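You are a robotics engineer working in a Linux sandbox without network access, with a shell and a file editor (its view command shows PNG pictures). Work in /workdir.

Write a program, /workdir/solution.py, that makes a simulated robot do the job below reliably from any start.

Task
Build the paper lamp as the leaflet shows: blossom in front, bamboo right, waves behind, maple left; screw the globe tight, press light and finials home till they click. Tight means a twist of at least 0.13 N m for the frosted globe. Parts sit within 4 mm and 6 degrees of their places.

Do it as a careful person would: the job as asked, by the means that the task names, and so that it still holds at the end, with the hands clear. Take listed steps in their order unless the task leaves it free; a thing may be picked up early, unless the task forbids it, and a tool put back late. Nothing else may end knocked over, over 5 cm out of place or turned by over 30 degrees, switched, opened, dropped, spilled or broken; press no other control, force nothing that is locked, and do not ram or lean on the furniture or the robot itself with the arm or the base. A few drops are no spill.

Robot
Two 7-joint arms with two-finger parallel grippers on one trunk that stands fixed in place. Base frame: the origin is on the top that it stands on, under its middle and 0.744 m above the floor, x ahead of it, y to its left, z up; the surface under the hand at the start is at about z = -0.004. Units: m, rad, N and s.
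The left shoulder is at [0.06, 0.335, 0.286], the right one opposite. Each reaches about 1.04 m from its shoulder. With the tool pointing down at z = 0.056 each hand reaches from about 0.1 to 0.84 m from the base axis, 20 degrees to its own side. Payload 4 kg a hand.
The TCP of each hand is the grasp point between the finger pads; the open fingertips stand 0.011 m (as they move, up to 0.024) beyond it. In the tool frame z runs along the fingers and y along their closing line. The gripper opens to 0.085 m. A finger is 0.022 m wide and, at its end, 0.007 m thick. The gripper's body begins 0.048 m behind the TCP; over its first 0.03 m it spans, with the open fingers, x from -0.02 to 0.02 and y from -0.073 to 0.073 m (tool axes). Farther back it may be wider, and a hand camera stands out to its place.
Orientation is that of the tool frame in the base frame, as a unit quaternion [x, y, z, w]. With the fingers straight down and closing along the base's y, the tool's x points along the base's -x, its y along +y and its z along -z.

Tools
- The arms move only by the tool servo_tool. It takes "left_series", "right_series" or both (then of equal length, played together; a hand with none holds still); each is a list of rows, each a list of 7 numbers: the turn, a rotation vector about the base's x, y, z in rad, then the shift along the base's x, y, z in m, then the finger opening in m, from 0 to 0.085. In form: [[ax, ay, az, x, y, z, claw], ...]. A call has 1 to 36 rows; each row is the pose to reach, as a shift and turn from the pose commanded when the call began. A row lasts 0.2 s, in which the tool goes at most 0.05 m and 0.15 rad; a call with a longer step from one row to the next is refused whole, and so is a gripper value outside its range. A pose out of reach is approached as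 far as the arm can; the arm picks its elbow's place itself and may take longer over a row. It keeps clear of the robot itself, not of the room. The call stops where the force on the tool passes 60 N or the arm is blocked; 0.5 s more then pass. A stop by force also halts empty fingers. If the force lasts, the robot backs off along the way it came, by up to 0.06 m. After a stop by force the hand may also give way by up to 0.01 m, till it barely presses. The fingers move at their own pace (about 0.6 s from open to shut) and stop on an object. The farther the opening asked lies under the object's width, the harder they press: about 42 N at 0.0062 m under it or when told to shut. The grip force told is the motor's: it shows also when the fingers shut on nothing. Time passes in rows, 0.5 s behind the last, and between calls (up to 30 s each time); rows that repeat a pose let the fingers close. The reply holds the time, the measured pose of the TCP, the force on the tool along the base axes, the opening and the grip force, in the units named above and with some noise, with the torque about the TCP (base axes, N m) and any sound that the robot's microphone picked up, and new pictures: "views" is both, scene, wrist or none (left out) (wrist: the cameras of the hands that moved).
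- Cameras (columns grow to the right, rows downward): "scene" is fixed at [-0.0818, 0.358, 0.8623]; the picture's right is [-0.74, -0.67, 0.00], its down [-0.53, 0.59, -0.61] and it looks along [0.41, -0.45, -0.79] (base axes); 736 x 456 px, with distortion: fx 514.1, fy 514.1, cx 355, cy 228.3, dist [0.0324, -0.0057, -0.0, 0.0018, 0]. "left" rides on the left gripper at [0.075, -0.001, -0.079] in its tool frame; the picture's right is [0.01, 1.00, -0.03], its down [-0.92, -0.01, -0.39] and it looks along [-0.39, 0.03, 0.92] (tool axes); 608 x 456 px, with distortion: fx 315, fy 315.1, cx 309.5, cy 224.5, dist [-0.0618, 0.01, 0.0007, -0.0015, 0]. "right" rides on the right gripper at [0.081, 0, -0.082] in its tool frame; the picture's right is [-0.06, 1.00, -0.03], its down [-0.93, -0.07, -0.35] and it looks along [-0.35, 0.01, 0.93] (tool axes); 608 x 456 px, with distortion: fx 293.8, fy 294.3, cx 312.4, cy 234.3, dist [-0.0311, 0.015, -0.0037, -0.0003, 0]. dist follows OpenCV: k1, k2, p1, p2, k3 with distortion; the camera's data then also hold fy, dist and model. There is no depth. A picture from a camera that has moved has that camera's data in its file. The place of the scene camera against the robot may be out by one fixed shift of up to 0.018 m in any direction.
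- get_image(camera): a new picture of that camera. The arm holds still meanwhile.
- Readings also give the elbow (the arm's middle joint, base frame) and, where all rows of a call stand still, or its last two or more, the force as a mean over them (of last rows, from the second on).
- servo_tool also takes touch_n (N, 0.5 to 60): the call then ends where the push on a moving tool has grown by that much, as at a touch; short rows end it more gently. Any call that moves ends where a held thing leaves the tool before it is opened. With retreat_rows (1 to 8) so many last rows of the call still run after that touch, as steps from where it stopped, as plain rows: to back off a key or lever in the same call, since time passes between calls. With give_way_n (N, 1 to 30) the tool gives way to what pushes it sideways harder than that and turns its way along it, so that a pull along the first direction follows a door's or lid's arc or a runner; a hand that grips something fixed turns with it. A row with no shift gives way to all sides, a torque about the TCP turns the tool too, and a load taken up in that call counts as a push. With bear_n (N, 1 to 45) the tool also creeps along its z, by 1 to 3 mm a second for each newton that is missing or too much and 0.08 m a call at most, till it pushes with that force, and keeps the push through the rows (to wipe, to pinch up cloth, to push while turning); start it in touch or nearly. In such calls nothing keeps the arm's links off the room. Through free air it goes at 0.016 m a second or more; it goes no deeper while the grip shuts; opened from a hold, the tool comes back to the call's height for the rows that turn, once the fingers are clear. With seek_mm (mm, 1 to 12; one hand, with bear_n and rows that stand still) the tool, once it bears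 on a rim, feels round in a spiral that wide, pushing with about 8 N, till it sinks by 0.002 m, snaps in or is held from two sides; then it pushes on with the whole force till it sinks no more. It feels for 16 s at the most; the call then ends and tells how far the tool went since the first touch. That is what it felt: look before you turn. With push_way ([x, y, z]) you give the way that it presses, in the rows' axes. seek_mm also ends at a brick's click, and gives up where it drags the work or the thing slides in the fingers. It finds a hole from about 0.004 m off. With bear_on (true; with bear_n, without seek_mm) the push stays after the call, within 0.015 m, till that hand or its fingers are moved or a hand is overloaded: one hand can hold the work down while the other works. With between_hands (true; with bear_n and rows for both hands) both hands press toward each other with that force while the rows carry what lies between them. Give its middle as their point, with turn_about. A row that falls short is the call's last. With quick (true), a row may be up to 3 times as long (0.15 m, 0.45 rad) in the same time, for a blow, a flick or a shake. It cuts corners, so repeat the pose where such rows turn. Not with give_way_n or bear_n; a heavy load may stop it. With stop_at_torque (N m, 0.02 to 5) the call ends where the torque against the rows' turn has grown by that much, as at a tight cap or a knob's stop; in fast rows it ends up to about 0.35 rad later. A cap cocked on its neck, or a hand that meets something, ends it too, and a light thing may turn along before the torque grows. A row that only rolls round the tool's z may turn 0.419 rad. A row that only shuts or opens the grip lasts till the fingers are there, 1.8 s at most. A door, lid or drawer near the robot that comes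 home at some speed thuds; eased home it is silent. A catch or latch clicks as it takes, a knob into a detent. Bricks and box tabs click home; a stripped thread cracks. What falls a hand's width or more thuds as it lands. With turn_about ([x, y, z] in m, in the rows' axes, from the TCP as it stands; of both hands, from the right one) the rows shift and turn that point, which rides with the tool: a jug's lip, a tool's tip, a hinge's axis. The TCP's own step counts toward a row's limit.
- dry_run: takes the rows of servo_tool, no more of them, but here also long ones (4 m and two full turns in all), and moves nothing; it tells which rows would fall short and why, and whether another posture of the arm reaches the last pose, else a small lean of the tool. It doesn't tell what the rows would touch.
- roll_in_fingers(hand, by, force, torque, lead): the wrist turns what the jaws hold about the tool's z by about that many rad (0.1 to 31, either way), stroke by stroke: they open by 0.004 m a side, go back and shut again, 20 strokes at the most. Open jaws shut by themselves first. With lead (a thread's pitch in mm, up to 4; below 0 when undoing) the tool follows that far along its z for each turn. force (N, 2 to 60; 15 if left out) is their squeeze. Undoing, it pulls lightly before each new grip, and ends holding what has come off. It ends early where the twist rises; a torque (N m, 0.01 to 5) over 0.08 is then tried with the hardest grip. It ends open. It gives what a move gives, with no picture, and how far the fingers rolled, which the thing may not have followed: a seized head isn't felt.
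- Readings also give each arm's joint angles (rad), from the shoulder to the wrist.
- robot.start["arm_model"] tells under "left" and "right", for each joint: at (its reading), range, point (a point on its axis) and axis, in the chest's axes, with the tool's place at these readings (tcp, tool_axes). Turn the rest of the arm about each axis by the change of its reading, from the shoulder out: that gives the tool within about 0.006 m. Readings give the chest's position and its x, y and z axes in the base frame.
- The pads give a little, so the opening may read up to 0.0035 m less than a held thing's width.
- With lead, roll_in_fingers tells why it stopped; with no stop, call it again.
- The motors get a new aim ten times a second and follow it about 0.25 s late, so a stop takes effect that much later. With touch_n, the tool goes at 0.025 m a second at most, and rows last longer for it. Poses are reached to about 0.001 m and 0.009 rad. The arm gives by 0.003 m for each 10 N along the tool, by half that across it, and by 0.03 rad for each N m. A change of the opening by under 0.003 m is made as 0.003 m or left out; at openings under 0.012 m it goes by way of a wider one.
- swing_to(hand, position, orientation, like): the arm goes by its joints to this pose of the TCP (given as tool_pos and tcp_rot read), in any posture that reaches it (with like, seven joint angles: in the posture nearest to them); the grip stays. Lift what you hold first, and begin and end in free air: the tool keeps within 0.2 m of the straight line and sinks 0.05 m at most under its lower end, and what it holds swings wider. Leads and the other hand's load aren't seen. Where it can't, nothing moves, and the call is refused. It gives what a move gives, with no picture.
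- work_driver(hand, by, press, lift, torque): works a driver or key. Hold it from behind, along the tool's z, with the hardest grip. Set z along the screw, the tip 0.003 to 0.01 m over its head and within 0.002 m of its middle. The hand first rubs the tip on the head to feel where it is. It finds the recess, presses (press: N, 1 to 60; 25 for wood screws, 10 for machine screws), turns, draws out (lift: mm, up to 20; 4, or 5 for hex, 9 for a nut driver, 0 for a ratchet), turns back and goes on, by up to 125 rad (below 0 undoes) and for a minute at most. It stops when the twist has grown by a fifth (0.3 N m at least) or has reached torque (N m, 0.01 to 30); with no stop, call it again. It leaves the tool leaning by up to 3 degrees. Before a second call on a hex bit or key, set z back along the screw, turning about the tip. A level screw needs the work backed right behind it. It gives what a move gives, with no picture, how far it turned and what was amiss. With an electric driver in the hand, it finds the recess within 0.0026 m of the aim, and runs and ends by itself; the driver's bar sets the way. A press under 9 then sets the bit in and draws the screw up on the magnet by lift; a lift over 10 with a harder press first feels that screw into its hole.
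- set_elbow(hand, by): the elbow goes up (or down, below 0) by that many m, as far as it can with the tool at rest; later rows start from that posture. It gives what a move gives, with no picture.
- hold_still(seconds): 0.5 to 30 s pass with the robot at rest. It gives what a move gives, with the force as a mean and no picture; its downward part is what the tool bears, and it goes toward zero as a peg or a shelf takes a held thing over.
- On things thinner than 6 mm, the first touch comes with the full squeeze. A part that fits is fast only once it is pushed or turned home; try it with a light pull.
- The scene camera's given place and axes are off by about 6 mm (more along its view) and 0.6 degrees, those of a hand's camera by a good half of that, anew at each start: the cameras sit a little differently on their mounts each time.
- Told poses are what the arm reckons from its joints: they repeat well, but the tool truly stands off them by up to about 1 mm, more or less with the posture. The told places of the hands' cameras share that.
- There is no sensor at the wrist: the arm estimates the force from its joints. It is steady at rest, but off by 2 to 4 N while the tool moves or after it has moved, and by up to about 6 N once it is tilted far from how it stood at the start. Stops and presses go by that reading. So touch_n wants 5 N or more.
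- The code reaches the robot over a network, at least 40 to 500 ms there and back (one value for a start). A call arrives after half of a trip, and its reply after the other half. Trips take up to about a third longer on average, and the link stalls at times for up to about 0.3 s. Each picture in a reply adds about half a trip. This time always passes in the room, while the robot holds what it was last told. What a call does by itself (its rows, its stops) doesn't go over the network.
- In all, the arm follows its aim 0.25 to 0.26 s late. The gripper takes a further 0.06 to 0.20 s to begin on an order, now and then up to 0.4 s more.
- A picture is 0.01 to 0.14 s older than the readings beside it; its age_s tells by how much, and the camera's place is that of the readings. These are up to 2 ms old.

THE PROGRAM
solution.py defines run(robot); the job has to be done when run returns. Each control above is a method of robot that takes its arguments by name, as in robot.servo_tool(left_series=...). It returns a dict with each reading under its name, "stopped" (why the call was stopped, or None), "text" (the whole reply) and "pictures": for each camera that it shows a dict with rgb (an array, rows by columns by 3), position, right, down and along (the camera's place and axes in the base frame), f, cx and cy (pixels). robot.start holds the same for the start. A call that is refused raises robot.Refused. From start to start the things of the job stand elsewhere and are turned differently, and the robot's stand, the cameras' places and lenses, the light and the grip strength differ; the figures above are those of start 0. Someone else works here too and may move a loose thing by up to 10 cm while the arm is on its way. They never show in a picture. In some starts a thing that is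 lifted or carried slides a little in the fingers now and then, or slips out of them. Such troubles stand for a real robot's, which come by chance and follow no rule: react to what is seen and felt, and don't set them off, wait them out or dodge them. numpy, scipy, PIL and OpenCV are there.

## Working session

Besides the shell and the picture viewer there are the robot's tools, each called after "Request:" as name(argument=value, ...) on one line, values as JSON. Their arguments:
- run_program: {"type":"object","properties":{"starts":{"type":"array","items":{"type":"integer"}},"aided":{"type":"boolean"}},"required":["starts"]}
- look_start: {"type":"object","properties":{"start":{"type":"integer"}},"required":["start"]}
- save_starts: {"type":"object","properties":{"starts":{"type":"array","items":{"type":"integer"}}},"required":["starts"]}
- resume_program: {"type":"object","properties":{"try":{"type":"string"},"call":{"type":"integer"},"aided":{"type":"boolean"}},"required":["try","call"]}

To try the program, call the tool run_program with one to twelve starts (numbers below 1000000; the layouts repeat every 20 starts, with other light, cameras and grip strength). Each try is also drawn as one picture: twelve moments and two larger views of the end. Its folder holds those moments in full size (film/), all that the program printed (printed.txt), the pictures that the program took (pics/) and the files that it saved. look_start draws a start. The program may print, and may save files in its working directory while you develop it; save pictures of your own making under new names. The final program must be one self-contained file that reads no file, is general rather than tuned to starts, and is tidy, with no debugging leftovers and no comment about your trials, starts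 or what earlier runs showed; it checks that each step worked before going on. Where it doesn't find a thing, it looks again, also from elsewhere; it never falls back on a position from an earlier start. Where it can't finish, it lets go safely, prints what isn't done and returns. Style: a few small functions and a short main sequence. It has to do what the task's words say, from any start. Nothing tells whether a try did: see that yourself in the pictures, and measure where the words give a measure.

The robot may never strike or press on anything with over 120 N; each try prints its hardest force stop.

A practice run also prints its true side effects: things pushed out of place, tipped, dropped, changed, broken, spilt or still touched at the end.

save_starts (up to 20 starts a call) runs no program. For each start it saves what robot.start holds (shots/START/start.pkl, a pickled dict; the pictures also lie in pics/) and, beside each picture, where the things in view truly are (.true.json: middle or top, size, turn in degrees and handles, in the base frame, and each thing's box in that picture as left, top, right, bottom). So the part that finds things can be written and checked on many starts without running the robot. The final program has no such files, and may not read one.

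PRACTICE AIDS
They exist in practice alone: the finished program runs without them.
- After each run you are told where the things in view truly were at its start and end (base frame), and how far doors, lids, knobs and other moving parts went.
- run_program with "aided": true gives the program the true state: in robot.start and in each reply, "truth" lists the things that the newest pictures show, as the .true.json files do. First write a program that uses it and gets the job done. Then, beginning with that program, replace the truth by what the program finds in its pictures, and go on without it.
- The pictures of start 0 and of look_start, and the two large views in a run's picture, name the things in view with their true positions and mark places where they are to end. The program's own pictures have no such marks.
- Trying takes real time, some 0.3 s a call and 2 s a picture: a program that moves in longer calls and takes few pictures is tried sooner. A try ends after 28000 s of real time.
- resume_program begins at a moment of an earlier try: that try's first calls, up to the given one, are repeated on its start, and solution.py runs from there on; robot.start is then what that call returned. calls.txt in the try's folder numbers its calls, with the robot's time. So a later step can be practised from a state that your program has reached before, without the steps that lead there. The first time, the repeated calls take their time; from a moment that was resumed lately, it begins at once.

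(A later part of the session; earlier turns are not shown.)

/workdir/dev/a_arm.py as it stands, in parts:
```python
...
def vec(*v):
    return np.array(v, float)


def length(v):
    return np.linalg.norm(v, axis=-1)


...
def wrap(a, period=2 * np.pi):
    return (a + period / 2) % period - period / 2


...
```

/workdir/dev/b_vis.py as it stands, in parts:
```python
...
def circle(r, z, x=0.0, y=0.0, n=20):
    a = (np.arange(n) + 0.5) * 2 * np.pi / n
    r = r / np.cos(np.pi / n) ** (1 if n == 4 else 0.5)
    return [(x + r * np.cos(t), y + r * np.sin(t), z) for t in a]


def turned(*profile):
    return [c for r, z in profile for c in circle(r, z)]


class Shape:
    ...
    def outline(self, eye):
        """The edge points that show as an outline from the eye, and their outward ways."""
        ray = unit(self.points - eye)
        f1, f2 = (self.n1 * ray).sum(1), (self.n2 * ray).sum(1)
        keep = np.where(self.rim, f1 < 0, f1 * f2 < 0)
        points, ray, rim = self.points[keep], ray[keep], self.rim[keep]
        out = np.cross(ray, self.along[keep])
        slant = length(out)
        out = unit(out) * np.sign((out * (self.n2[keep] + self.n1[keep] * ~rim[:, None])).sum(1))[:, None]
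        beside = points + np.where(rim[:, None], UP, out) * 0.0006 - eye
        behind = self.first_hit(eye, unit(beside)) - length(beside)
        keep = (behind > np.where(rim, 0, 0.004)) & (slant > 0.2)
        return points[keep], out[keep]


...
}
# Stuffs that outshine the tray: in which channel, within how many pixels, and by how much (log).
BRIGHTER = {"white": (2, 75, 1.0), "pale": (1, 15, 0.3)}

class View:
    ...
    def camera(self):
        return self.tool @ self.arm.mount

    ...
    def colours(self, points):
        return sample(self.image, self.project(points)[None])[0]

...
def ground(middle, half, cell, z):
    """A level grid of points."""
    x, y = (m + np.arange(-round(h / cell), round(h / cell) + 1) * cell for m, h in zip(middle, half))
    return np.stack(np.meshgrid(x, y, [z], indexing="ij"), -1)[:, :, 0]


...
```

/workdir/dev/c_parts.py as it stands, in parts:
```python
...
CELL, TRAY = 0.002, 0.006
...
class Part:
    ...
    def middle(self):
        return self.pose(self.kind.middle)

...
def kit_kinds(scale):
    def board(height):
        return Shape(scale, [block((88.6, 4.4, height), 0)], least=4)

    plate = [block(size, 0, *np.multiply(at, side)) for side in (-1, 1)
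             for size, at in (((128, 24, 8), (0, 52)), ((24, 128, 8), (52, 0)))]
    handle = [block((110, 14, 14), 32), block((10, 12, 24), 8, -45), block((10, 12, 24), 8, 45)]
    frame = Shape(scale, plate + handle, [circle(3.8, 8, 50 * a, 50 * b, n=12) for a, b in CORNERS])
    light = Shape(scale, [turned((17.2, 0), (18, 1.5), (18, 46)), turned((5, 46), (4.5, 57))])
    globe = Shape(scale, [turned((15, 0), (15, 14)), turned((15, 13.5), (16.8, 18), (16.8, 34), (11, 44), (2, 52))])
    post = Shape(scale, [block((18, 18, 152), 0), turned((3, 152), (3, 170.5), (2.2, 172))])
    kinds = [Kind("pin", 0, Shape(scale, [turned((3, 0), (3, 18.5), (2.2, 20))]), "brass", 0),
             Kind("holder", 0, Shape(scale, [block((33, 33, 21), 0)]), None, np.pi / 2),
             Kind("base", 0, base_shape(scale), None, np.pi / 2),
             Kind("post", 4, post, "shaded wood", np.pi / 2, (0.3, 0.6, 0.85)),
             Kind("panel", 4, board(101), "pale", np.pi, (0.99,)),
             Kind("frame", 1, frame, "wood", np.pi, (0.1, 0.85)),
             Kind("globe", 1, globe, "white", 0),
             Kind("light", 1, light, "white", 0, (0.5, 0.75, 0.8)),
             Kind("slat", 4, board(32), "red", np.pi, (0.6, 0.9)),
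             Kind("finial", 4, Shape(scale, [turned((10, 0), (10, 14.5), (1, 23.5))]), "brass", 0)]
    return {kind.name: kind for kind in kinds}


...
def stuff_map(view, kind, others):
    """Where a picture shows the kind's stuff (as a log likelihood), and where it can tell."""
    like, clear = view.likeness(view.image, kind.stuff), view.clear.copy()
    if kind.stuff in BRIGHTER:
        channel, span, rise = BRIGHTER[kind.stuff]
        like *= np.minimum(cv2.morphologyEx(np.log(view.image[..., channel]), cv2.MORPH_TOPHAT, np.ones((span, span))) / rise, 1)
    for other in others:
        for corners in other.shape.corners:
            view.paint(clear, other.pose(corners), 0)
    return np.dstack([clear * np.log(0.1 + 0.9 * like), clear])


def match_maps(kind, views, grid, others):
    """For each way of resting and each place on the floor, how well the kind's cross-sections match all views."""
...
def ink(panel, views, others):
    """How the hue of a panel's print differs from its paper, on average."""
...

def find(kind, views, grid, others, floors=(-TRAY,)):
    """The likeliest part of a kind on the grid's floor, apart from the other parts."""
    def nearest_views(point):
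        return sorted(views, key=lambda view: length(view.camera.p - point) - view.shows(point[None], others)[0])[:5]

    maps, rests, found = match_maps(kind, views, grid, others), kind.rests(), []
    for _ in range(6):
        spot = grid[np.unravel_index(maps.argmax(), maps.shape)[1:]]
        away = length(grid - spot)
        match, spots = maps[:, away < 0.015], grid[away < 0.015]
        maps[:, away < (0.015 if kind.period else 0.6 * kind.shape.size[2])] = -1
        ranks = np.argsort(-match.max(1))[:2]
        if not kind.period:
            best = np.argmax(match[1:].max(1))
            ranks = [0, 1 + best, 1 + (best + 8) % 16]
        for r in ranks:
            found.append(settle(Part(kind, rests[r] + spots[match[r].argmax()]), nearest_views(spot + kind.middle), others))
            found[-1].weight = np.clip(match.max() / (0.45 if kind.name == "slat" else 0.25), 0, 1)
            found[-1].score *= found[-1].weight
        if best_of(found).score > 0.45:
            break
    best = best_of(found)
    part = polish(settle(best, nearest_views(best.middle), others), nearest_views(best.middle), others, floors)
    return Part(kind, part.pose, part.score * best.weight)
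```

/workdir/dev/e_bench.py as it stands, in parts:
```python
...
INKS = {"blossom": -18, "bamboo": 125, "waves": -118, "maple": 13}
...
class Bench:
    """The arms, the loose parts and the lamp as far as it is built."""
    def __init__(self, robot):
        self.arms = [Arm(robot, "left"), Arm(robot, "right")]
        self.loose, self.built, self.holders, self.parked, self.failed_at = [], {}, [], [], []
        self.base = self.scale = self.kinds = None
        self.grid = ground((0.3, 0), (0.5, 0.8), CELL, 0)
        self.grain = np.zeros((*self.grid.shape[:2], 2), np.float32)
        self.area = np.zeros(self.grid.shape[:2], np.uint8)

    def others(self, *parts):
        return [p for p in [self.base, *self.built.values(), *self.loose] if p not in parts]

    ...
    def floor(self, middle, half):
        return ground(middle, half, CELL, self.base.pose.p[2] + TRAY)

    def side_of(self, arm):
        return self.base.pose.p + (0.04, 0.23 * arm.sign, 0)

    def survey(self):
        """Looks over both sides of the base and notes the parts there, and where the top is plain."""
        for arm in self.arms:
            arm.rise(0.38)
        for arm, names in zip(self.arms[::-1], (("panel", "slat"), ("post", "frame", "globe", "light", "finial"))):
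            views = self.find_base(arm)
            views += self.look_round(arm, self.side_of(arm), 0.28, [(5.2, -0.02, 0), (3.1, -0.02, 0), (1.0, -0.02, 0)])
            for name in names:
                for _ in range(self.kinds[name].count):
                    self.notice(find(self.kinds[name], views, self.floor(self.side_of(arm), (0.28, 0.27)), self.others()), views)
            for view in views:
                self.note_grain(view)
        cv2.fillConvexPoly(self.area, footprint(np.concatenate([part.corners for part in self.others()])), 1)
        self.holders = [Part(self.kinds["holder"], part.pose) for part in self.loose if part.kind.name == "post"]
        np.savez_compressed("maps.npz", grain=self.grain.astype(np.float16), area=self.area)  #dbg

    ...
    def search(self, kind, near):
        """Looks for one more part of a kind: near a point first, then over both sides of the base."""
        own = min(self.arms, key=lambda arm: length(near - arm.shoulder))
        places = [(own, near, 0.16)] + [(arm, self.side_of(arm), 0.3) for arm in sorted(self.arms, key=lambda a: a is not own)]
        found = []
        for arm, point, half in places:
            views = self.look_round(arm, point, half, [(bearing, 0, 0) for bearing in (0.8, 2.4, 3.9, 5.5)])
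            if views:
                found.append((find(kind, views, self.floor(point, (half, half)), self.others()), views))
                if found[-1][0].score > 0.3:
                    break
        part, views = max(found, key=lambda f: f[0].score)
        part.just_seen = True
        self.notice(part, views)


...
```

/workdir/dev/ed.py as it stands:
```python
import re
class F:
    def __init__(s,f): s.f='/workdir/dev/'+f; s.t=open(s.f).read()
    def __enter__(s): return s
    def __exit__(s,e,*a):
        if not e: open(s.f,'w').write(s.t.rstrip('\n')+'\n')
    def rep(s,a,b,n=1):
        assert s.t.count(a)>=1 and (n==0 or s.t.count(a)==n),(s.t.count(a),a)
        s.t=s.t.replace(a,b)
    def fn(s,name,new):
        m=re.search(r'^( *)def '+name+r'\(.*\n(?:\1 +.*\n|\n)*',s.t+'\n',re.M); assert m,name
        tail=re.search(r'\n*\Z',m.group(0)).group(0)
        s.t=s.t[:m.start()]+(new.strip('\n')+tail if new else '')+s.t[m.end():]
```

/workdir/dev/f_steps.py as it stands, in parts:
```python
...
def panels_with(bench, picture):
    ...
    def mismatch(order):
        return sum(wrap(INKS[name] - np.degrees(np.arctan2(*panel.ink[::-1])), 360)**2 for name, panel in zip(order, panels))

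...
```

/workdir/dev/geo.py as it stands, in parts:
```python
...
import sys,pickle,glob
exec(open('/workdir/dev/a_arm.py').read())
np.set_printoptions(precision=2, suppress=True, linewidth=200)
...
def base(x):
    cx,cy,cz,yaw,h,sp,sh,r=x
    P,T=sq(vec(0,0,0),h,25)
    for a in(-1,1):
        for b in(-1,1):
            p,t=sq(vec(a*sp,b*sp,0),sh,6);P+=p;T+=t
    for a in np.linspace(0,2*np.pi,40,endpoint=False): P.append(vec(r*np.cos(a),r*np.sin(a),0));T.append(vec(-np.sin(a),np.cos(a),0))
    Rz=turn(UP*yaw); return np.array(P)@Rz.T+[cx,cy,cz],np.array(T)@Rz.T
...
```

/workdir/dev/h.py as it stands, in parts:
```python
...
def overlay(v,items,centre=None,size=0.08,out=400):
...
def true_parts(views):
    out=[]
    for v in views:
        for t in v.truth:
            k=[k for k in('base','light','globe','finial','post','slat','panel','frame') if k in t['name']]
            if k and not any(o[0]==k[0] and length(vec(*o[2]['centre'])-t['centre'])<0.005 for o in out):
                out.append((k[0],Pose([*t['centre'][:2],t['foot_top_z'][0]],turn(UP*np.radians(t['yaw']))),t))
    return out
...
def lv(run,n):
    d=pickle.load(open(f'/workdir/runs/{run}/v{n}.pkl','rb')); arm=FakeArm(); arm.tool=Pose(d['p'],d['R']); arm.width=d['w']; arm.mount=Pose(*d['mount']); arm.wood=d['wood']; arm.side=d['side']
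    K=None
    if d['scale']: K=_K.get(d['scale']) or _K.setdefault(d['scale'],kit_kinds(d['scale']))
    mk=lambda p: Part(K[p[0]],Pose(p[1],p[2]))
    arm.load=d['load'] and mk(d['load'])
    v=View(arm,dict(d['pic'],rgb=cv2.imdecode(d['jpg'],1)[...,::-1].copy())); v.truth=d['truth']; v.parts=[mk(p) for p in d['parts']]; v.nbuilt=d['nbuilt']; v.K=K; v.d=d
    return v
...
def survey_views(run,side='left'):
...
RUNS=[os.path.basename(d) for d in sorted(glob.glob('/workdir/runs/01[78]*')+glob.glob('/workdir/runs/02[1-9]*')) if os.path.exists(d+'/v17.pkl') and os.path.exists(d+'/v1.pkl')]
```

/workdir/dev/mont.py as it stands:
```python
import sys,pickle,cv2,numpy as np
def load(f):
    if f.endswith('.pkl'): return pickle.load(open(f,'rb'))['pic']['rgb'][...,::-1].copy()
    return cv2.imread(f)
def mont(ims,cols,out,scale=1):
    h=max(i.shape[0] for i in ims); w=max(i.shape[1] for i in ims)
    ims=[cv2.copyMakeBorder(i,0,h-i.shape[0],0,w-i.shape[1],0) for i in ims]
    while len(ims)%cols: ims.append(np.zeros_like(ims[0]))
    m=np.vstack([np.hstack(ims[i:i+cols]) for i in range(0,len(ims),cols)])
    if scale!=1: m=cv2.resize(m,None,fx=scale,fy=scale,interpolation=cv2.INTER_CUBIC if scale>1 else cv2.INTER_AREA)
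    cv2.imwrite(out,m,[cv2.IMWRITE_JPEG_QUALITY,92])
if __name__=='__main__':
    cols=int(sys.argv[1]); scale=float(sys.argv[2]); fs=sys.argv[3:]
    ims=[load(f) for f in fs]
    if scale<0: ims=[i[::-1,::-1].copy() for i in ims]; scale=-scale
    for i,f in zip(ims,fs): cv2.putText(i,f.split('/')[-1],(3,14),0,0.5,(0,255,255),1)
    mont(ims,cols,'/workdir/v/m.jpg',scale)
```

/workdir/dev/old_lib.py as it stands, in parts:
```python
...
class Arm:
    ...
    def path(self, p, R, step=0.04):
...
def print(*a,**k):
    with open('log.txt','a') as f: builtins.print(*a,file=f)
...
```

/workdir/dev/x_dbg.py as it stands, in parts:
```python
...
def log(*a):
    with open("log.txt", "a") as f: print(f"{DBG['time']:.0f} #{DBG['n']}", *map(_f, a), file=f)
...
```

View /workdir/v/m.jpg

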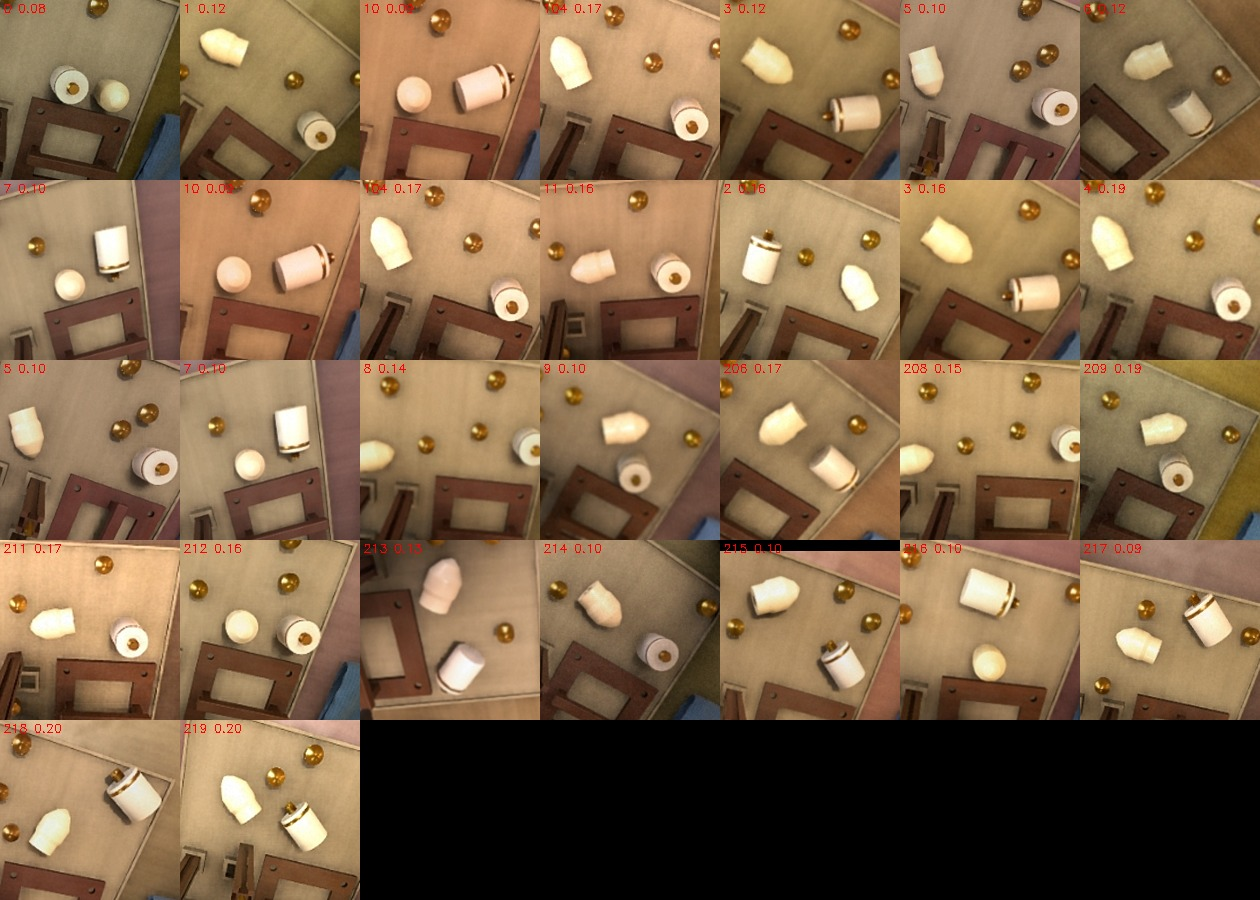

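```bash
cd /workdir/dev
cat > t_white.py <<'E'
from h import *
cv2.setNumThreads(1)
for run in RUNS[int(sys.argv[1])::int(sys.argv[2])]:
    vs,f=survey_views(run)
    if vs is None: continue
    K=f.K; others=[p for p in f.parts if p.kind.name not in('light','globe','finial')]; b=others[0].pose
    grid=ground(b.p+(0.04,0.23,0),(0.28,0.27),CELL,b.p[2]+TRAY); out=run[1:3]+'/'+run[9:]
    def one(name):
        p=find(K[name],vs,grid,others); m=match_maps(K[name],vs,ground(p.middle,(.05,.05),CELL,b.p[2]+TRAY),others)[:,20:31,20:31].max(); return p,m
    for name in('globe','light'):
        p,m=one(name); others.append(p); t=[t for v in vs for t in v.truth if name in t['name']][0]
        out+=f" {name} {p.score:.2f} m{m:.2f} {'U' if p.upright else 'L'} e{length(p.middle-t['centre'])*1000:.1f}"
    out+=' | false'
    for name in('globe','light'):
        p,m=one(name); out+=f" {p.score:.2f} m{m:.2f} ({p.middle[0]-b.p[0]:.2f},{p.middle[1]-b.p[1]:.2f})"
    print(out.replace('0.','.'),flush=True)
E
export OPENBLAS_NUM_THREADS=1; (python3 t_white.py 0 2 > /tmp/w0 & python3 t_white.py 1 2 > /tmp/w1; wait); cat /tmp/w0 /tmp/w1 | sort
```

```text
17/0 globe .41 m.38 U e.8 light .44 m.32 U e.8 | false .23 m.29 (.03,.51) .19 m.27 (.28,-.02)
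17/1 globe .61 m.52 L e.4 light .56 m.40 U e1.0 | false .37 m.38 (.04,.50) .27 m.39 (.27,.50)
17/10 globe .61 m.39 U e1.1 light .30 m.43 L e.8 | false .27 m.25 (.24,.02) .19 m.24 (.26,.02)
17/104 globe .69 m.53 L e.1 light .52 m.35 U e.4 | false .45 m.38 (.33,.50) .29 m.39 (.31,.48)
17/3 globe .69 m.58 L e1.4 light .46 m.60 L e1.5 | false .30 m.33 (.18,.48) .23 m.32 (.17,.50)
17/5 globe .54 m.53 L e1.0 light .42 m.32 U e.9 | false .31 m.35 (-.03,.51) .13 m.25 (.23,.01)
17/6 globe .64 m.65 L e1.1 light .31 m.55 L e.8 | false .43 m.40 (.23,.50) .17 m.40 (.22,.49)
17/7 globe .60 m.34 U e1.2 light .41 m.40 L e1.2 | false .39 m.43 (.21,.35) .26 m.34 (.30,-.03)
18/10 globe .61 m.39 U e.8 light .30 m.44 L e.8 | false .27 m.25 (.24,.02) .18 m.25 (.26,.02)
18/104 globe .68 m.52 L e.4 light .51 m.34 U e.5 | false .44 m.38 (.33,.50) .31 m.39 (.32,.48)
18/11 globe .67 m.59 L e1.2 light .50 m.50 U e.3 | false .30 m.28 (.27,.04) .21 m.29 (.28,.03)
18/2 globe .76 m.50 L e.6 light .43 m.53 L e.9 | false .34 m.39 (.06,.50) .18 m.33 (.11,.51)
18/3 globe .69 m.57 L e1.1 light .47 m.59 L e1.3 | false .31 m.34 (.18,.48) .24 m.32 (.17,.50)
18/4 globe .65 m.53 L e1.0 light .48 m.40 U e1.1 | false .52 m.46 (.33,.50) .28 m.47 (.32,.48)
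18/5 globe .56 m.53 L e.8 light .42 m.32 U e.4 | false .31 m.35 (-.03,.51) .18 m.27 (.21,.01)
18/7 globe .58 m.33 U e1.2 light .43 m.39 L e1.5 | false .39 m.42 (.21,.35) .24 m.41 (.21,.35)
18/8 globe .55 m.54 L e.9 light .37 m.46 U e1.6 | false .34 m.42 (.12,.50) .19 m.34 (.11,.51)
18/9 globe .60 m.56 L e1.4 light .41 m.44 U e.6 | false .38 m.39 (.21,.48) .18 m.32 (.25,.46)
21/206 globe .62 m.67 L e1.2 light .34 m.59 L e.4 | false .32 m.36 (.21,.49) .15 m.38 (.21,.47)
21/208 globe .61 m.54 L e1.7 light .46 m.39 U e1.5 | false .46 m.30 (.18,.49) .19 m.33 (.17,.48)
21/209 globe .69 m.61 L e.9 light .50 m.49 U e.3 | false .43 m.36 (.26,.47) .22 m.39 (.25,.46)
21/211 globe .64 m.31 L e1.5 light .22 m.29 L e367.0 | false .41 m.31 (.28,-.03) .27 m.31 (.28,-.03)
21/212 globe .57 m.44 U e1.0 light .43 m.37 U e.8 | false .23 m.22 (.26,-.02) .19 m.25 (.26,-.01)
21/213 globe .65 m.51 L e.5 light .43 m.51 L e1.0 | false .34 m.23 (.27,.48) .20 m.33 (.31,.46)
21/214 globe .60 m.52 L e.8 light .49 m.39 U e1.1 | false .27 m.42 (-.02,.51) .15 m.35 (-.03,.50)
21/215 globe .61 m.47 L e.6 light .44 m.53 L e1.1 | false .21 m.31 (.03,.50) .14 m.31 (.03,.50)
21/216 globe .57 m.38 U e.9 light .33 m.38 L e7.8 | false .22 m.31 (-.19,.37) .23 m.27 (-.23,.37)
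21/217 globe .65 m.47 L e.9 light .58 m.52 L e.7 | false .32 m.32 (.29,-.04) .19 m.28 (.25,.34)
21/218 globe .63 m.57 L e1.3 light .36 m.54 L e.5 | false .27 m.35 (.08,.51) .24 m.44 (.30,.50)
21/219 globe .77 m.64 L e1.8 light .50 m.62 L e.8 | false .39 m.44 (.06,.52) .21 m.28 (-.23,.33)
```

```bash
cd /workdir/dev && cat > t_tmp.py <<'E'
from h import *
ims=[]
for run,n in (('021_start211',14),('021_start211',71),('021_start211',73)):
    v=lv(run,n)
    if n<17: vs,f=survey_views(run); v=vs[-1]; v.K=f.K
    m=stuff_map(v,v.K['light'],[])
    ims+= [cv2.resize(x,None,fx=.8,fy=.8,interpolation=cv2.INTER_AREA) for x in (v.lens['rgb'][...,::-1].copy(), np.dstack([np.uint8(np.exp(m[...,0])*255*m[...,1])]*3))]
    for t in v.truth:
        if 'globe' in t['name'] or 'light' in t['name']:
            c=vec(*t['centre']); print(n,t['name'],c,v.level,v.colours(np.array([c+(0.01,0,0.015),c+(-0.04,0,-0.015)])), v.arm.wood)
mont(ims,2,'/workdir/v/m.jpg')
E
python3 t_tmp.py
```

```text
14 battery light [0.3  0.11 0.03] 0.16857222 [[0.84 0.7  0.49]
 [0.86 0.52 0.26]] [1.09 0.7 ]
14 frosted globe [0.3  0.03 0.02] 0.16857222 [[0.95 0.72 0.37]
 [0.86 0.51 0.26]] [1.09 0.7 ]
71 battery light [ 0.26 -0.2   0.03] 0.12789798 [[0.96 0.82 0.7 ]
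 [0.23 0.09 0.05]] [1.09 0.7 ]
71 frosted globe [0.27 0.1  0.02] 0.12789798 [[0.92 0.7  0.4 ]
 [0.65 0.38 0.18]] [1.09 0.7 ]
73 battery light [ 0.26 -0.2   0.03] 0.13298793 [[0.99 0.99 0.89]
 [0.23 0.08 0.04]] [1.09 0.7 ]
73 frosted globe [0.27 0.1  0.02] 0.13298793 [[0.99 0.86 0.47]
 [0.83 0.5  0.25]] [1.09 0.7 ]
```

View /workdir/v/m.jpg

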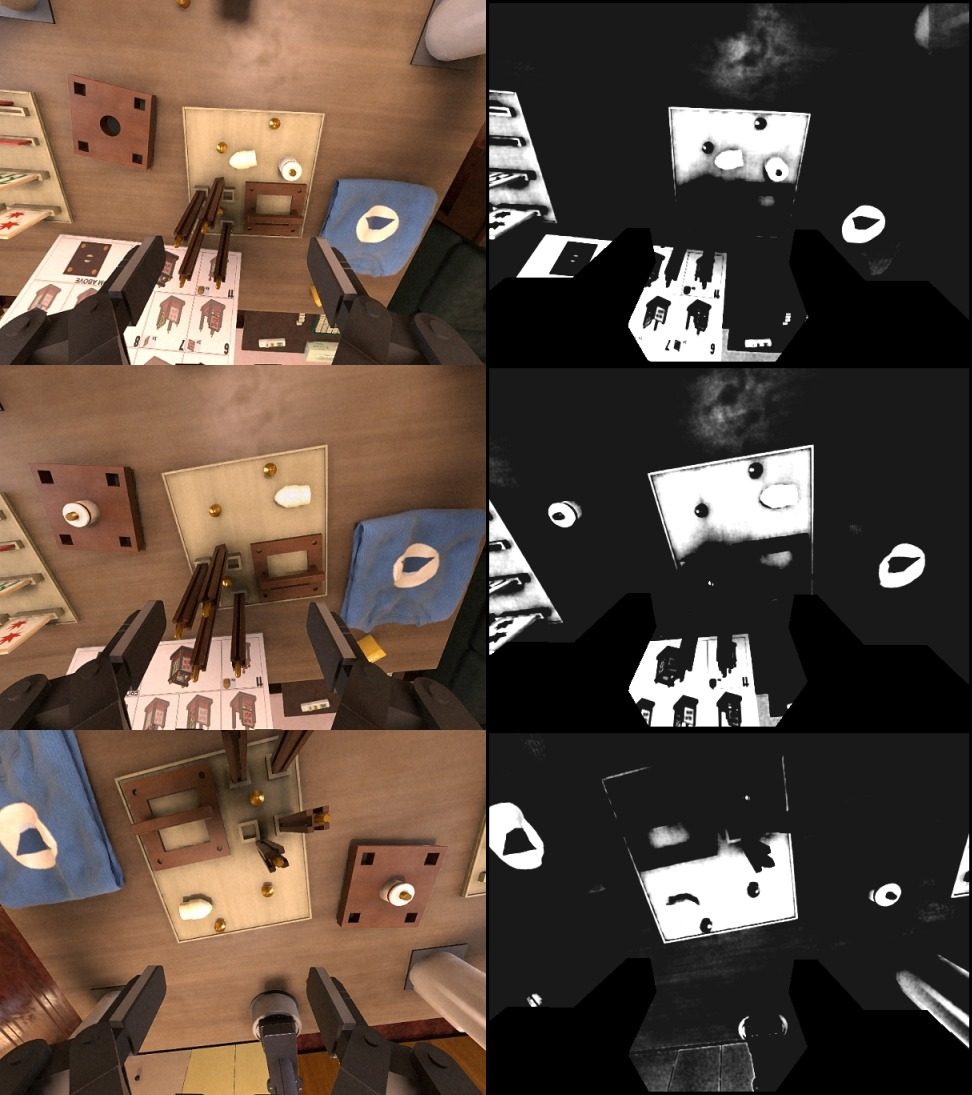

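```bash
cd /workdir/dev && cat > /tmp/e.py <<'E'
import sys; sys.path.insert(0,'/workdir/dev')
from ed import F
with F('b_vis.py') as f:
    f.rep('''# Stuffs that outshine the tray: in which channel, within how many pixels, and by how much (log).
BRIGHTER = {"white": (2, 75, 1.0), "pale": (1, 15, 0.3)}''','''# Stuffs that outshine the tray: in which channel, over what width at most (m), and by how much (log).
BRIGHTER = {"white": (2, 0.048, 0.55), "pale": (1, 0.015, 0.3)}''')
with F('c_parts.py') as f:
    f.rep('''        channel, span, rise = BRIGHTER[kind.stuff]
        like *= np.minimum(cv2.morphologyEx(np.log(view.image[..., channel]), cv2.MORPH_TOPHAT, np.ones((span, span))) / rise, 1)
''','''        channel, width, rise = BRIGHTER[kind.stuff]
        tone, half = np.log(view.image[..., channel]), int(width / 2 * view.lens["f"] / max(view.camera.p[2] - 0.03, 0.15))
        backdrop = cv2.morphologyEx(tone, cv2.MORPH_CLOSE, np.ones((half | 1,) * 2)) if kind.stuff == "white" else tone
        backdrop = cv2.morphologyEx(backdrop, cv2.MORPH_OPEN, np.ones((2 * half + 1,) * 2))
        like *= np.clip((tone - backdrop) / rise, 0, 1)
''')
    f.rep('''turned((5, 46), (4.5, 57))])''','''turned((5, 46), (4.5, 57))], [circle(18, 46)[::-1]])''')
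E
python3 /tmp/e.py; export OPENBLAS_NUM_THREADS=1; sed -i 's/ e{length(p.middle-t\[.centre.\])\*1000:.1f}"/ e{length(p.middle-t["centre"])*1000:.1f} d{length((p.middle-b.p-(.04,.23,0))[:2]):.2f}"/' t_white.py; (python3 t_white.py 0 2 > /tmp/w0 & python3 t_white.py 1 2 > /tmp/w1; wait); cat /tmp/w0 /tmp/w1 | sort
```

```text
17/0 globe .41 m.43 U e.8 d.12 light .52 m.48 U e.8 d.07 | false .21 m.19 (.03,.51) .14 m.24 (-.23,.36)
17/1 globe .61 m.62 L e.4 d.08 light .63 m.42 U e1.1 d.10 | false .37 m.35 (.04,.50) .22 m.39 (.27,.50)
17/10 globe .61 m.57 U e1.1 d.08 light .30 m.61 L e.8 d.15 | false .34 m.26 (.02,.51) .15 m.27 (-.24,.37)
17/104 globe .69 m.70 L e.1 d.07 light .59 m.48 U e.8 d.07 | false .45 m.38 (.33,.50) .25 m.39 (.32,.48)
17/3 globe .69 m.59 L e1.4 d.03 light .38 m.60 L e1.6 d.08 | false .41 m.30 (.18,.50) .23 m.31 (.18,.49)
17/5 globe .54 m.60 L e1.0 d.09 light .50 m.46 U e.9 d.14 | false .30 m.32 (-.03,.51) .12 m.22 (.02,.51)
17/6 globe .64 m.63 L e1.1 d.00 light .31 m.55 L e.8 d.08 | false .43 m.40 (.23,.50) .17 m.40 (.22,.49)
17/7 globe .60 m.60 U e1.2 d.06 light .33 m.62 L e1.6 d.12 | false .39 m.45 (.21,.35) .26 m.34 (.30,-.03)
18/10 globe .61 m.57 U e.8 d.08 light .30 m.61 L e.8 d.15 | false .33 m.26 (.02,.51) .14 m.26 (-.24,.37)
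18/104 globe .68 m.70 L e.4 d.07 light .58 m.47 U e.5 d.07 | false .44 m.38 (.33,.50) .25 m.39 (.32,.48)
18/11 globe .67 m.62 L e1.2 d.00 light .60 m.53 U e.7 d.08 | false .30 m.30 (.27,.04) .16 m.26 (.27,.03)
18/2 globe .76 m.66 L e.6 d.06 light .40 m.66 L e.9 d.08 | false .31 m.28 (.06,.50) .13 m.21 (.10,.48)
18/3 globe .69 m.59 L e1.1 d.03 light .40 m.60 L e1.3 d.08 | false .41 m.30 (.18,.50) .23 m.30 (.17,.49)
18/4 globe .65 m.67 L e1.0 d.07 light .55 m.51 U e1.3 d.07 | false .52 m.46 (.33,.50) .25 m.46 (.32,.48)
18/5 globe .56 m.60 L e.8 d.09 light .49 m.46 U e.5 d.14 | false .31 m.32 (-.03,.51) .13 m.23 (.02,.51)
18/7 globe .58 m.60 U e1.2 d.06 light .37 m.61 L e1.6 d.12 | false .39 m.45 (.21,.35) .24 m.45 (.21,.35)
18/8 globe .55 m.56 L e.9 d.09 light .45 m.50 U e1.8 d.09 | false .34 m.37 (.12,.50) .20 m.30 (.11,.51)
18/9 globe .60 m.63 L e1.5 d.02 light .50 m.52 U e.5 d.06 | false .39 m.36 (.26,.46) .20 m.38 (.26,.47)
21/206 globe .62 m.66 L e1.2 d.00 light .34 m.59 L e.4 d.09 | false .37 m.29 (.22,.49) .18 m.26 (.21,.51)
21/208 globe .61 m.63 L e1.7 d.09 light .54 m.50 U e1.4 d.09 | false .47 m.32 (.18,.49) .19 m.38 (.17,.49)
21/209 globe .69 m.60 L e.9 d.03 light .63 m.48 U e.2 d.06 | false .42 m.32 (.25,.45) .19 m.25 (.25,.46)
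21/211 globe .64 m.62 L e1.5 d.00 light .52 m.53 U e.6 d.08 | false .37 m.28 (.18,.50) .17 m.30 (.17,.50)
21/212 globe .57 m.57 U e1.0 d.07 light .53 m.48 U e.9 d.12 | false .27 m.27 (.04,.51) .16 m.31 (.04,.52)
21/213 globe .65 m.53 L e.5 d.06 light .43 m.56 L e1.0 d.10 | false .28 m.18 (.27,.48) .16 m.26 (.29,.43)
21/214 globe .60 m.57 L e.8 d.10 light .58 m.40 U e1.3 d.13 | false .27 m.30 (-.02,.50) .14 m.28 (.18,.33)
21/215 globe .61 m.62 L e.6 d.14 light .42 m.61 L e1.1 d.14 | false .18 m.22 (.03,.50) .14 m.24 (.03,.50)
21/216 globe .57 m.53 U e.9 d.04 light .38 m.64 L e.6 d.07 | false .24 m.27 (-.21,.37) .16 m.28 (-.22,.37)
21/217 globe .65 m.65 L e.9 d.05 light .56 m.62 L e.8 d.10 | false .30 m.30 (.24,.34) .19 m.28 (.25,.34)
21/218 globe .63 m.62 L e1.3 d.07 light .33 m.56 L e.6 d.15 | false .27 m.35 (.08,.51) .22 m.44 (.30,.50)
21/219 globe .77 m.69 L e1.8 d.07 light .46 m.63 L e.9 d.06 | false .39 m.43 (.06,.52) .20 m.24 (.30,.49)
```

```bash
cd /workdir/dev && cat t_refit.py; cat > /tmp/e.py <<'E'
import sys; sys.path.insert(0,'/workdir/dev')
from ed import F
with F('a_arm.py') as f: pass
with F('b_vis.py') as f:
    f.rep('np.where(self.rim, f1 < 0, f1 * f2 < 0)','np.where(self.rim, f1 < -0.55, f1 * f2 < 0)')
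with F('c_parts.py') as f:
    f.rep('''def find(kind, views, grid, others, floors=(-TRAY,)):
    """The likeliest part of a kind on the grid's floor, apart from the other parts."""''','''def find(kind, views, grid, others, floors=(-TRAY,), prior=lambda points: 1):
    """The likeliest part of a kind on the grid's floor, apart from the other parts; prior weighs the places."""''')
    f.rep('''        spot = grid[np.unravel_index(maps.argmax(), maps.shape)[1:]]''','''        spot = grid[np.unravel_index((maps.max(0) * prior(grid)).argmax(), maps.shape[1:])]''')
    f.rep('''np.clip(match.max() / (0.45 if kind.name == "slat" else 0.25), 0, 1)''','''prior(spot) * np.clip(match.max() / (0.45 if kind.stuff in ("red", "white") else 0.25), 0, 1)''')
with F('e_bench.py') as f:
    f.rep('''self.loose, self.built, self.holders, self.parked, self.failed_at = [], {}, [], [], []''','''self.loose, self.built, self.holders, self.parked, self.failed_at, self.ghosts = [], {}, [], [], [], []''')
    f.fn('floor','''
    def find_near(self, kind, views, point, half):
        """The likeliest part of a kind round a point; far places count less, as do those that have misled before."""
        def prior(points):
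            weight = 1 / (1 + (length((points - point)[..., :2]) / (min(half, 0.22) if kind.stuff == "white" else 0.4))**6)
            return weight * 0.6**sum(length((points - ghost)[..., :2]) < 0.025 for ghost in self.ghosts)

        return find(kind, views, ground(point, (half, half), CELL, self.base.pose.p[2] + TRAY), self.others(), prior=prior)
''')
    f.rep('''find(self.kinds[name], views, self.floor(self.side_of(arm), (0.28, 0.27)), self.others())''','''self.find_near(self.kinds[name], views, self.side_of(arm), 0.3)''')
    f.rep('''find(kind, views, self.floor(point, (half, half)), self.others())''','''self.find_near(kind, views, point, half)''')
E
python3 /tmp/e.py; cat > t_surv.py <<'E'
from h import *
cv2.setNumThreads(1)
for run in [r for r in RUNS if len(sys.argv)<4 or sys.argv[3] in r][int(sys.argv[1])::int(sys.argv[2])]:
    B=Bench(Rb); out=run[1:3]+'/'+run[9:]; t0=time.time()
    for arm,names in zip(B.arms[::-1],(("panel","slat"),("post","frame","globe","light","finial"))):
        vs,f=survey_views(run,arm.side)
        if vs is None: continue
        B.kinds=f.K; B.base=f.parts[0]; T=true_parts(vs)
        for name in names:
            P=[]
            for _ in range(f.K[name].count): P.append(B.find_near(f.K[name],vs,B.side_of(arm),0.3)); B.loose.append(P[-1])
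            x=B.find_near(f.K[name],vs,B.side_of(arm),0.3)
            e=max([min(length(p.middle-t['centre']) for p in P)*1000 for k,_,t in T if k==name],default=0)
            out+=f" {name[:3]} {min(p.score for p in P):.2f}/{x.score:.2f}"+(f" e{e:.1f}" if e>2 else '')
            if name=='finial': out+=f" d{max(length((p.middle-B.side_of(arm))[:2]) for p in P):.2f}"
    print(out.replace('0.','.'),'%.0fs'%(time.time()-t0),flush=True)
E
export OPENBLAS_NUM_THREADS=1; (python3 t_surv.py 0 2 > /tmp/w0 & python3 t_surv.py 1 2 > /tmp/w1; wait); cat /tmp/w0 /tmp/w1 | sort
```

```text
# replay confirm() on logged takes: t_refit.py runglob [I N]
from h import *
import re
I,N=map(int,sys.argv[2:4]) if len(sys.argv)>2 else (0,1)
for d in sorted(glob.glob(f'../runs/{sys.argv[1]}'))[I::N]:
    run=os.path.basename(d); L=open(d+'/log.txt').read(); out=''
    for m in re.finditer(r'#(\d+) PLAN (\w+) \[(\S+) (\S+)(?:(?!PLAN).)*?#(\d+) refit(?:(?!PLAN).)*?#(\d+) refit',L,re.S):
        a,b,k=int(m[1])+1,int(m[6]),m[2]; B,v=bench_at(run,a); vs=[lv(run,n) for n in range(a,b+1)]
        p=min([p for p in B.loose if p.kind.name==k],key=lambda p:length(p.middle[:2]-(float(m[3]),float(m[4]))))
        try: confirm(B,p,vs[:-1]); p.pose=confirm(B,p,vs)
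        except Mishap as e: out+=f' [{k}#{b}: {str(e)[-22:]}]'; continue
        T=[t for x in vs for t in tr(x,k)]; out+=' '+k[:2]
        if not T: continue
        t=min(T,key=lambda t:length(p.middle-t['centre'])); e=(p.middle-t['centre'])*1000
        y=wrap(np.degrees(np.arctan2(p.pose.R[1,0],p.pose.R[0,0]))-t['yaw'],90) if p.kind.period else 0
        if length(e)>2 or abs(y)>2.5: out+=f'(#{b} {e.round(1)} {y:.0f}deg tilt{t["tilt"]})'
    print(run,out)
17/0 pan .54/.30 sla .60/.23 pos .58/.04 fra .40/.01 glo .38/.17 lig .51/.03 fin .51/.04 d.16 30s
17/1 pan .59/.32 sla .61/.20 pos .54/.06 fra .44/.01 glo .61/.25 lig .58/.09 fin .40/.18 d.20 30s
17/10 pan .52/.19 sla .55/.21 e2.1 pos .59/.03 fra .42/.04 glo .61/.31 lig .28/.07 fin .51/.01 d.18 31s
17/104 pan .48/.28 e2.2 sla .59/.26 e2.3 pos .56/.06 fra .47/.01 glo .69/.23 lig .59/.03 fin .53/.12 d.13 29s
17/3 pan .49/.17 sla .37/.13 pos .53/.04 fra .51/.02 glo .69/.37 lig .45/.03 fin .51/.00 d.13 30s
17/5 pos .50/.05 fra .40/.07 glo .54/.17 lig .48/.03 fin .44/.07 d.27 20s
17/6 pan .54/.22 sla .47/.23 pos .48/.06 fra .45/.02 glo .64/.36 lig .31/.03 fin .26/.02 d.16 32s
17/7 pan .50/.25 sla .56/.16 pos .52/.03 e2.1 fra .34/.02 glo .60/.33 lig .40/.17 fin .44/.00 d.20 30s
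18/10 pan .52/.21 sla .60/.20 pos .57/.04 fra .43/.04 glo .61/.32 lig .28/.06 fin .48/.02 d.18 31s
18/104 pan .47/.38 e2.3 sla .63/.24 e2.1 pos .54/.06 fra .48/.01 glo .68/.25 lig .58/.03 fin .51/.12 d.13 30s
18/11 pan .46/.16 sla .52/.15 pos .52/.09 fra .47/.01 glo .67/.24 lig .60/.02 fin .42/.11 d.25 27s
18/2 pan .49/.39 sla .46/.21 pos .53/.07 fra .47/.03 glo .76/.28 lig .43/.02 fin .49/.04 d.17 27s
18/3 pan .49/.19 sla .39/.11 pos .54/.04 fra .51/.02 glo .69/.38 lig .47/.03 fin .51/.00 d.13 28s
18/4 pan .54/.19 sla .42/.20 pos .54/.06 fra .44/.01 glo .65/.25 lig .55/.02 fin .44/.13 d.13 30s
18/5 pan .42/.22 sla .38/.14 pos .48/.05 fra .39/.05 glo .55/.14 lig .47/.03 fin .45/.08 d.27 30s
18/7 pan .50/.18 sla .55/.18 pos .50/.03 fra .35/.02 glo .58/.33 lig .42/.17 fin .41/.01 d.20 29s
18/8 pan .52/.23 sla .46/.09 e2.0 pos .49/.04 fra .32/.01 glo .54/.21 lig .45/.03 fin .29/.10 d.10 29s
18/9 pan .49/.21 sla .43/.14 pos .53/.04 fra .45/.01 glo .60/.23 lig .50/.03 fin .40/.00 d.10 32s
21/206 pan .52/.14 sla .48/.14 pos .47/.04 fra .45/.01 glo .62/.35 lig .34/.02 fin .24/.01 d.16 31s
21/208 pan .52/.16 sla .45/.01 pos .49/.04 e2.1 fra .30/.01 e3.2 glo .60/.24 lig .54/.04 fin .12/.06 d.10 29s
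21/209 pan .52/.24 sla .32/.26 e4.1 pos .34/.09 fra .49/.01 glo .69/.17 lig .63/.02 fin .46/.05 d.10 28s
21/211 pan .46/.12 sla .52/.14 pos .54/.04 fra .48/.01 glo .64/.28 lig .52/.04 fin .48/.06 d.25 25s
21/212 pan .44/.32 sla .46/.04 e2.1 pos .56/.04 fra .46/.02 glo .57/.13 lig .52/.03 fin .56/.00 d.27 29s
21/213 pan .18/.53 e88.5 sla .45/.11 pos .42/.07 fra .49/.01 glo .65/.38 lig .42/.02 fin .53/.01 d.16 32s
21/214 pan .47/.29 sla .48/.10 pos .47/.05 fra .42/.01 glo .59/.17 lig .49/.08 fin .36/.04 d.31 32s
21/215 pan .49/.22 sla .43/.12 pos .50/.04 fra .31/.03 glo .56/.33 lig .40/.03 fin .21/.00 d.19 32s
21/216 pan .57/.36 sla .48/.19 pos .44/.03 fra .42/.03 glo .57/.34 lig .40/.02 fin .44/.00 d.18 36s
21/217 pan .48/.20 sla .56/.21 pos .53/.04 fra .53/.02 glo .65/.41 lig .57/.06 fin .54/.01 d.19 28s
21/218 pan .45/.12 sla .50/.28 e2.1 pos .55/.05 e2.2 fra .51/.01 glo .63/.33 lig .30/.03 fin .48/.16 d.25 29s
21/219 pan .49/.22 sla .63/.19 pos .53/.07 fra .48/.07 glo .77/.41 lig .48/.04 fin .52/.15 d.21 27s
```

```bash
cd /workdir/dev
cat > t_tmp.py <<'E'
from h import *
ims=[]
for run,names in (('021_start213',['panel']),('021_start209',['panel','slat'])):
    B=Bench(Rb); arm=B.arms[1]; vs,f=survey_views(run,'right'); B.kinds=f.K; B.base=f.parts[0]; T=true_parts(vs)
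    for name in names:
        for _ in range(4+(name==names[-1])):
            p=B.find_near(f.K[name],vs,B.side_of(arm),0.3); B.loose.append(p)
            t=min([t for k,_,t in T if k==name],key=lambda t:length(p.middle-t['centre'])); print(name,round(p.score,2),p.middle*1000,(p.middle-t['centre'])*1000,t['tilt'])
    ims+=[overlay(v,[(p.shape,p.pose,(0,255,0)) for p in B.loose],B.side_of(arm),0.42,400) for v in vs[-3:]]
mont(ims,3,'/workdir/v/m.jpg')
E
python3 t_tmp.py
```

```text
panel 0.51 [342.5  -60.5   57.33] [-0.5   0.5   1.33] 0
panel 0.5 [ 331.92 -190.39   57.08] [ 0.92 -0.39  1.08] 1
panel 0.6 [431.54 -69.6   56.74] [-0.46  0.4   0.74] 0
panel 0.18 [  96.54 -312.45   56.8 ] [-234.46 -122.45    0.8 ] 1
panel 0.53 [ 420.55 -199.02   57.02] [ 0.55 -0.02  1.02] 1
panel 0.59 [ 281.65 -405.85   43.8 ] [ 1.65  0.15 -0.2 ] 0
panel 0.59 [ 358.62 -417.     43.6 ] [ 0.62 -0.   -0.4 ] 2
panel 0.52 [ 297.35 -290.44   43.85] [ 0.35 -0.44 -0.15] 0
panel 0.64 [ 375.13 -301.05   43.61] [ 0.13 -0.05 -0.39] 2
slat 0.51 [ 226.07 -402.65   11.8 ] [ 0.07 -0.65  0.8 ] 0
slat 0.51 [ 184.04 -274.79   11.03] [ 4.04 -0.79  0.03] 0
slat 0.5 [ 231.85 -281.37   11.5 ] [-0.15 -0.37  0.5 ] 0
slat 0.32 [ 176.18 -390.38   11.33] [ 0.18 -0.38  0.33] 0
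slat 0.26 [ 181.31 -273.52   11.45] [1.31 0.48 0.45] 0
```

View /workdir/v/m.jpg

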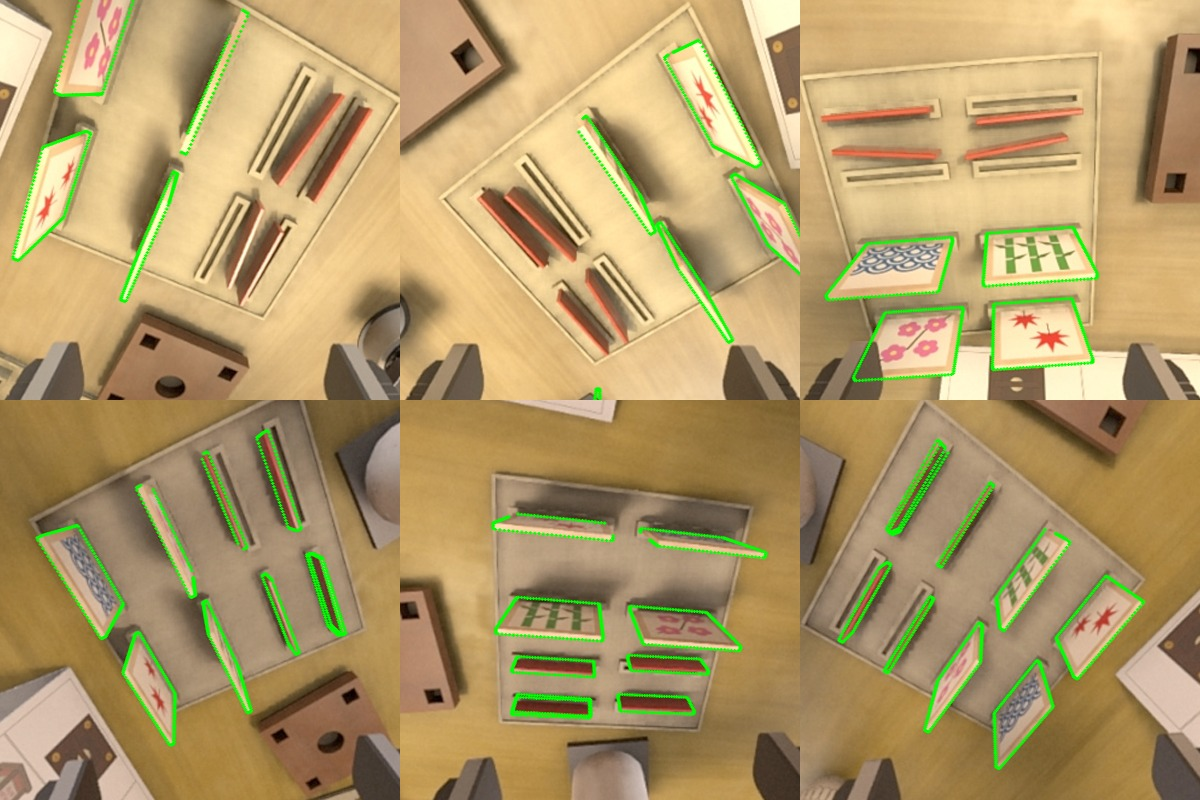

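```bash
cd /workdir/dev && cat > /tmp/e.py <<'E'
import sys; sys.path.insert(0,'/workdir/dev')
from ed import F
with F('c_parts.py') as f:
    f.rep('''    for _ in range(6):
        spot =''','''    for _ in range(max(6, len(grid) // 20)):
        spot =''')
with F('f_steps.py') as f:
    f.rep('''sum(wrap(INKS[name] - np.degrees(np.arctan2(*panel.ink[::-1])), 360)**2 for name, panel in zip(order, panels))''','''sum(min(wrap(INKS[name] - np.degrees(np.arctan2(*panel.ink[::-1])), 360)**2, 45**2)
                   for name, panel in zip(order, panels))''')
E
python3 /tmp/e.py; cd ..; for s in 215 216 218; do echo == $s; dev/lg 021/$s | awk "/STEP \('frame'/,0" | grep -E 'STEP|pin|base|RETRY|went|lower|load' | cut -c1-100 | head -64 | paste - - | column -t -s$'\t'; done
```

```text
== 215
== 216
== 218bash: column: command not found
bash: column: command not found
bash: column: command not found
```

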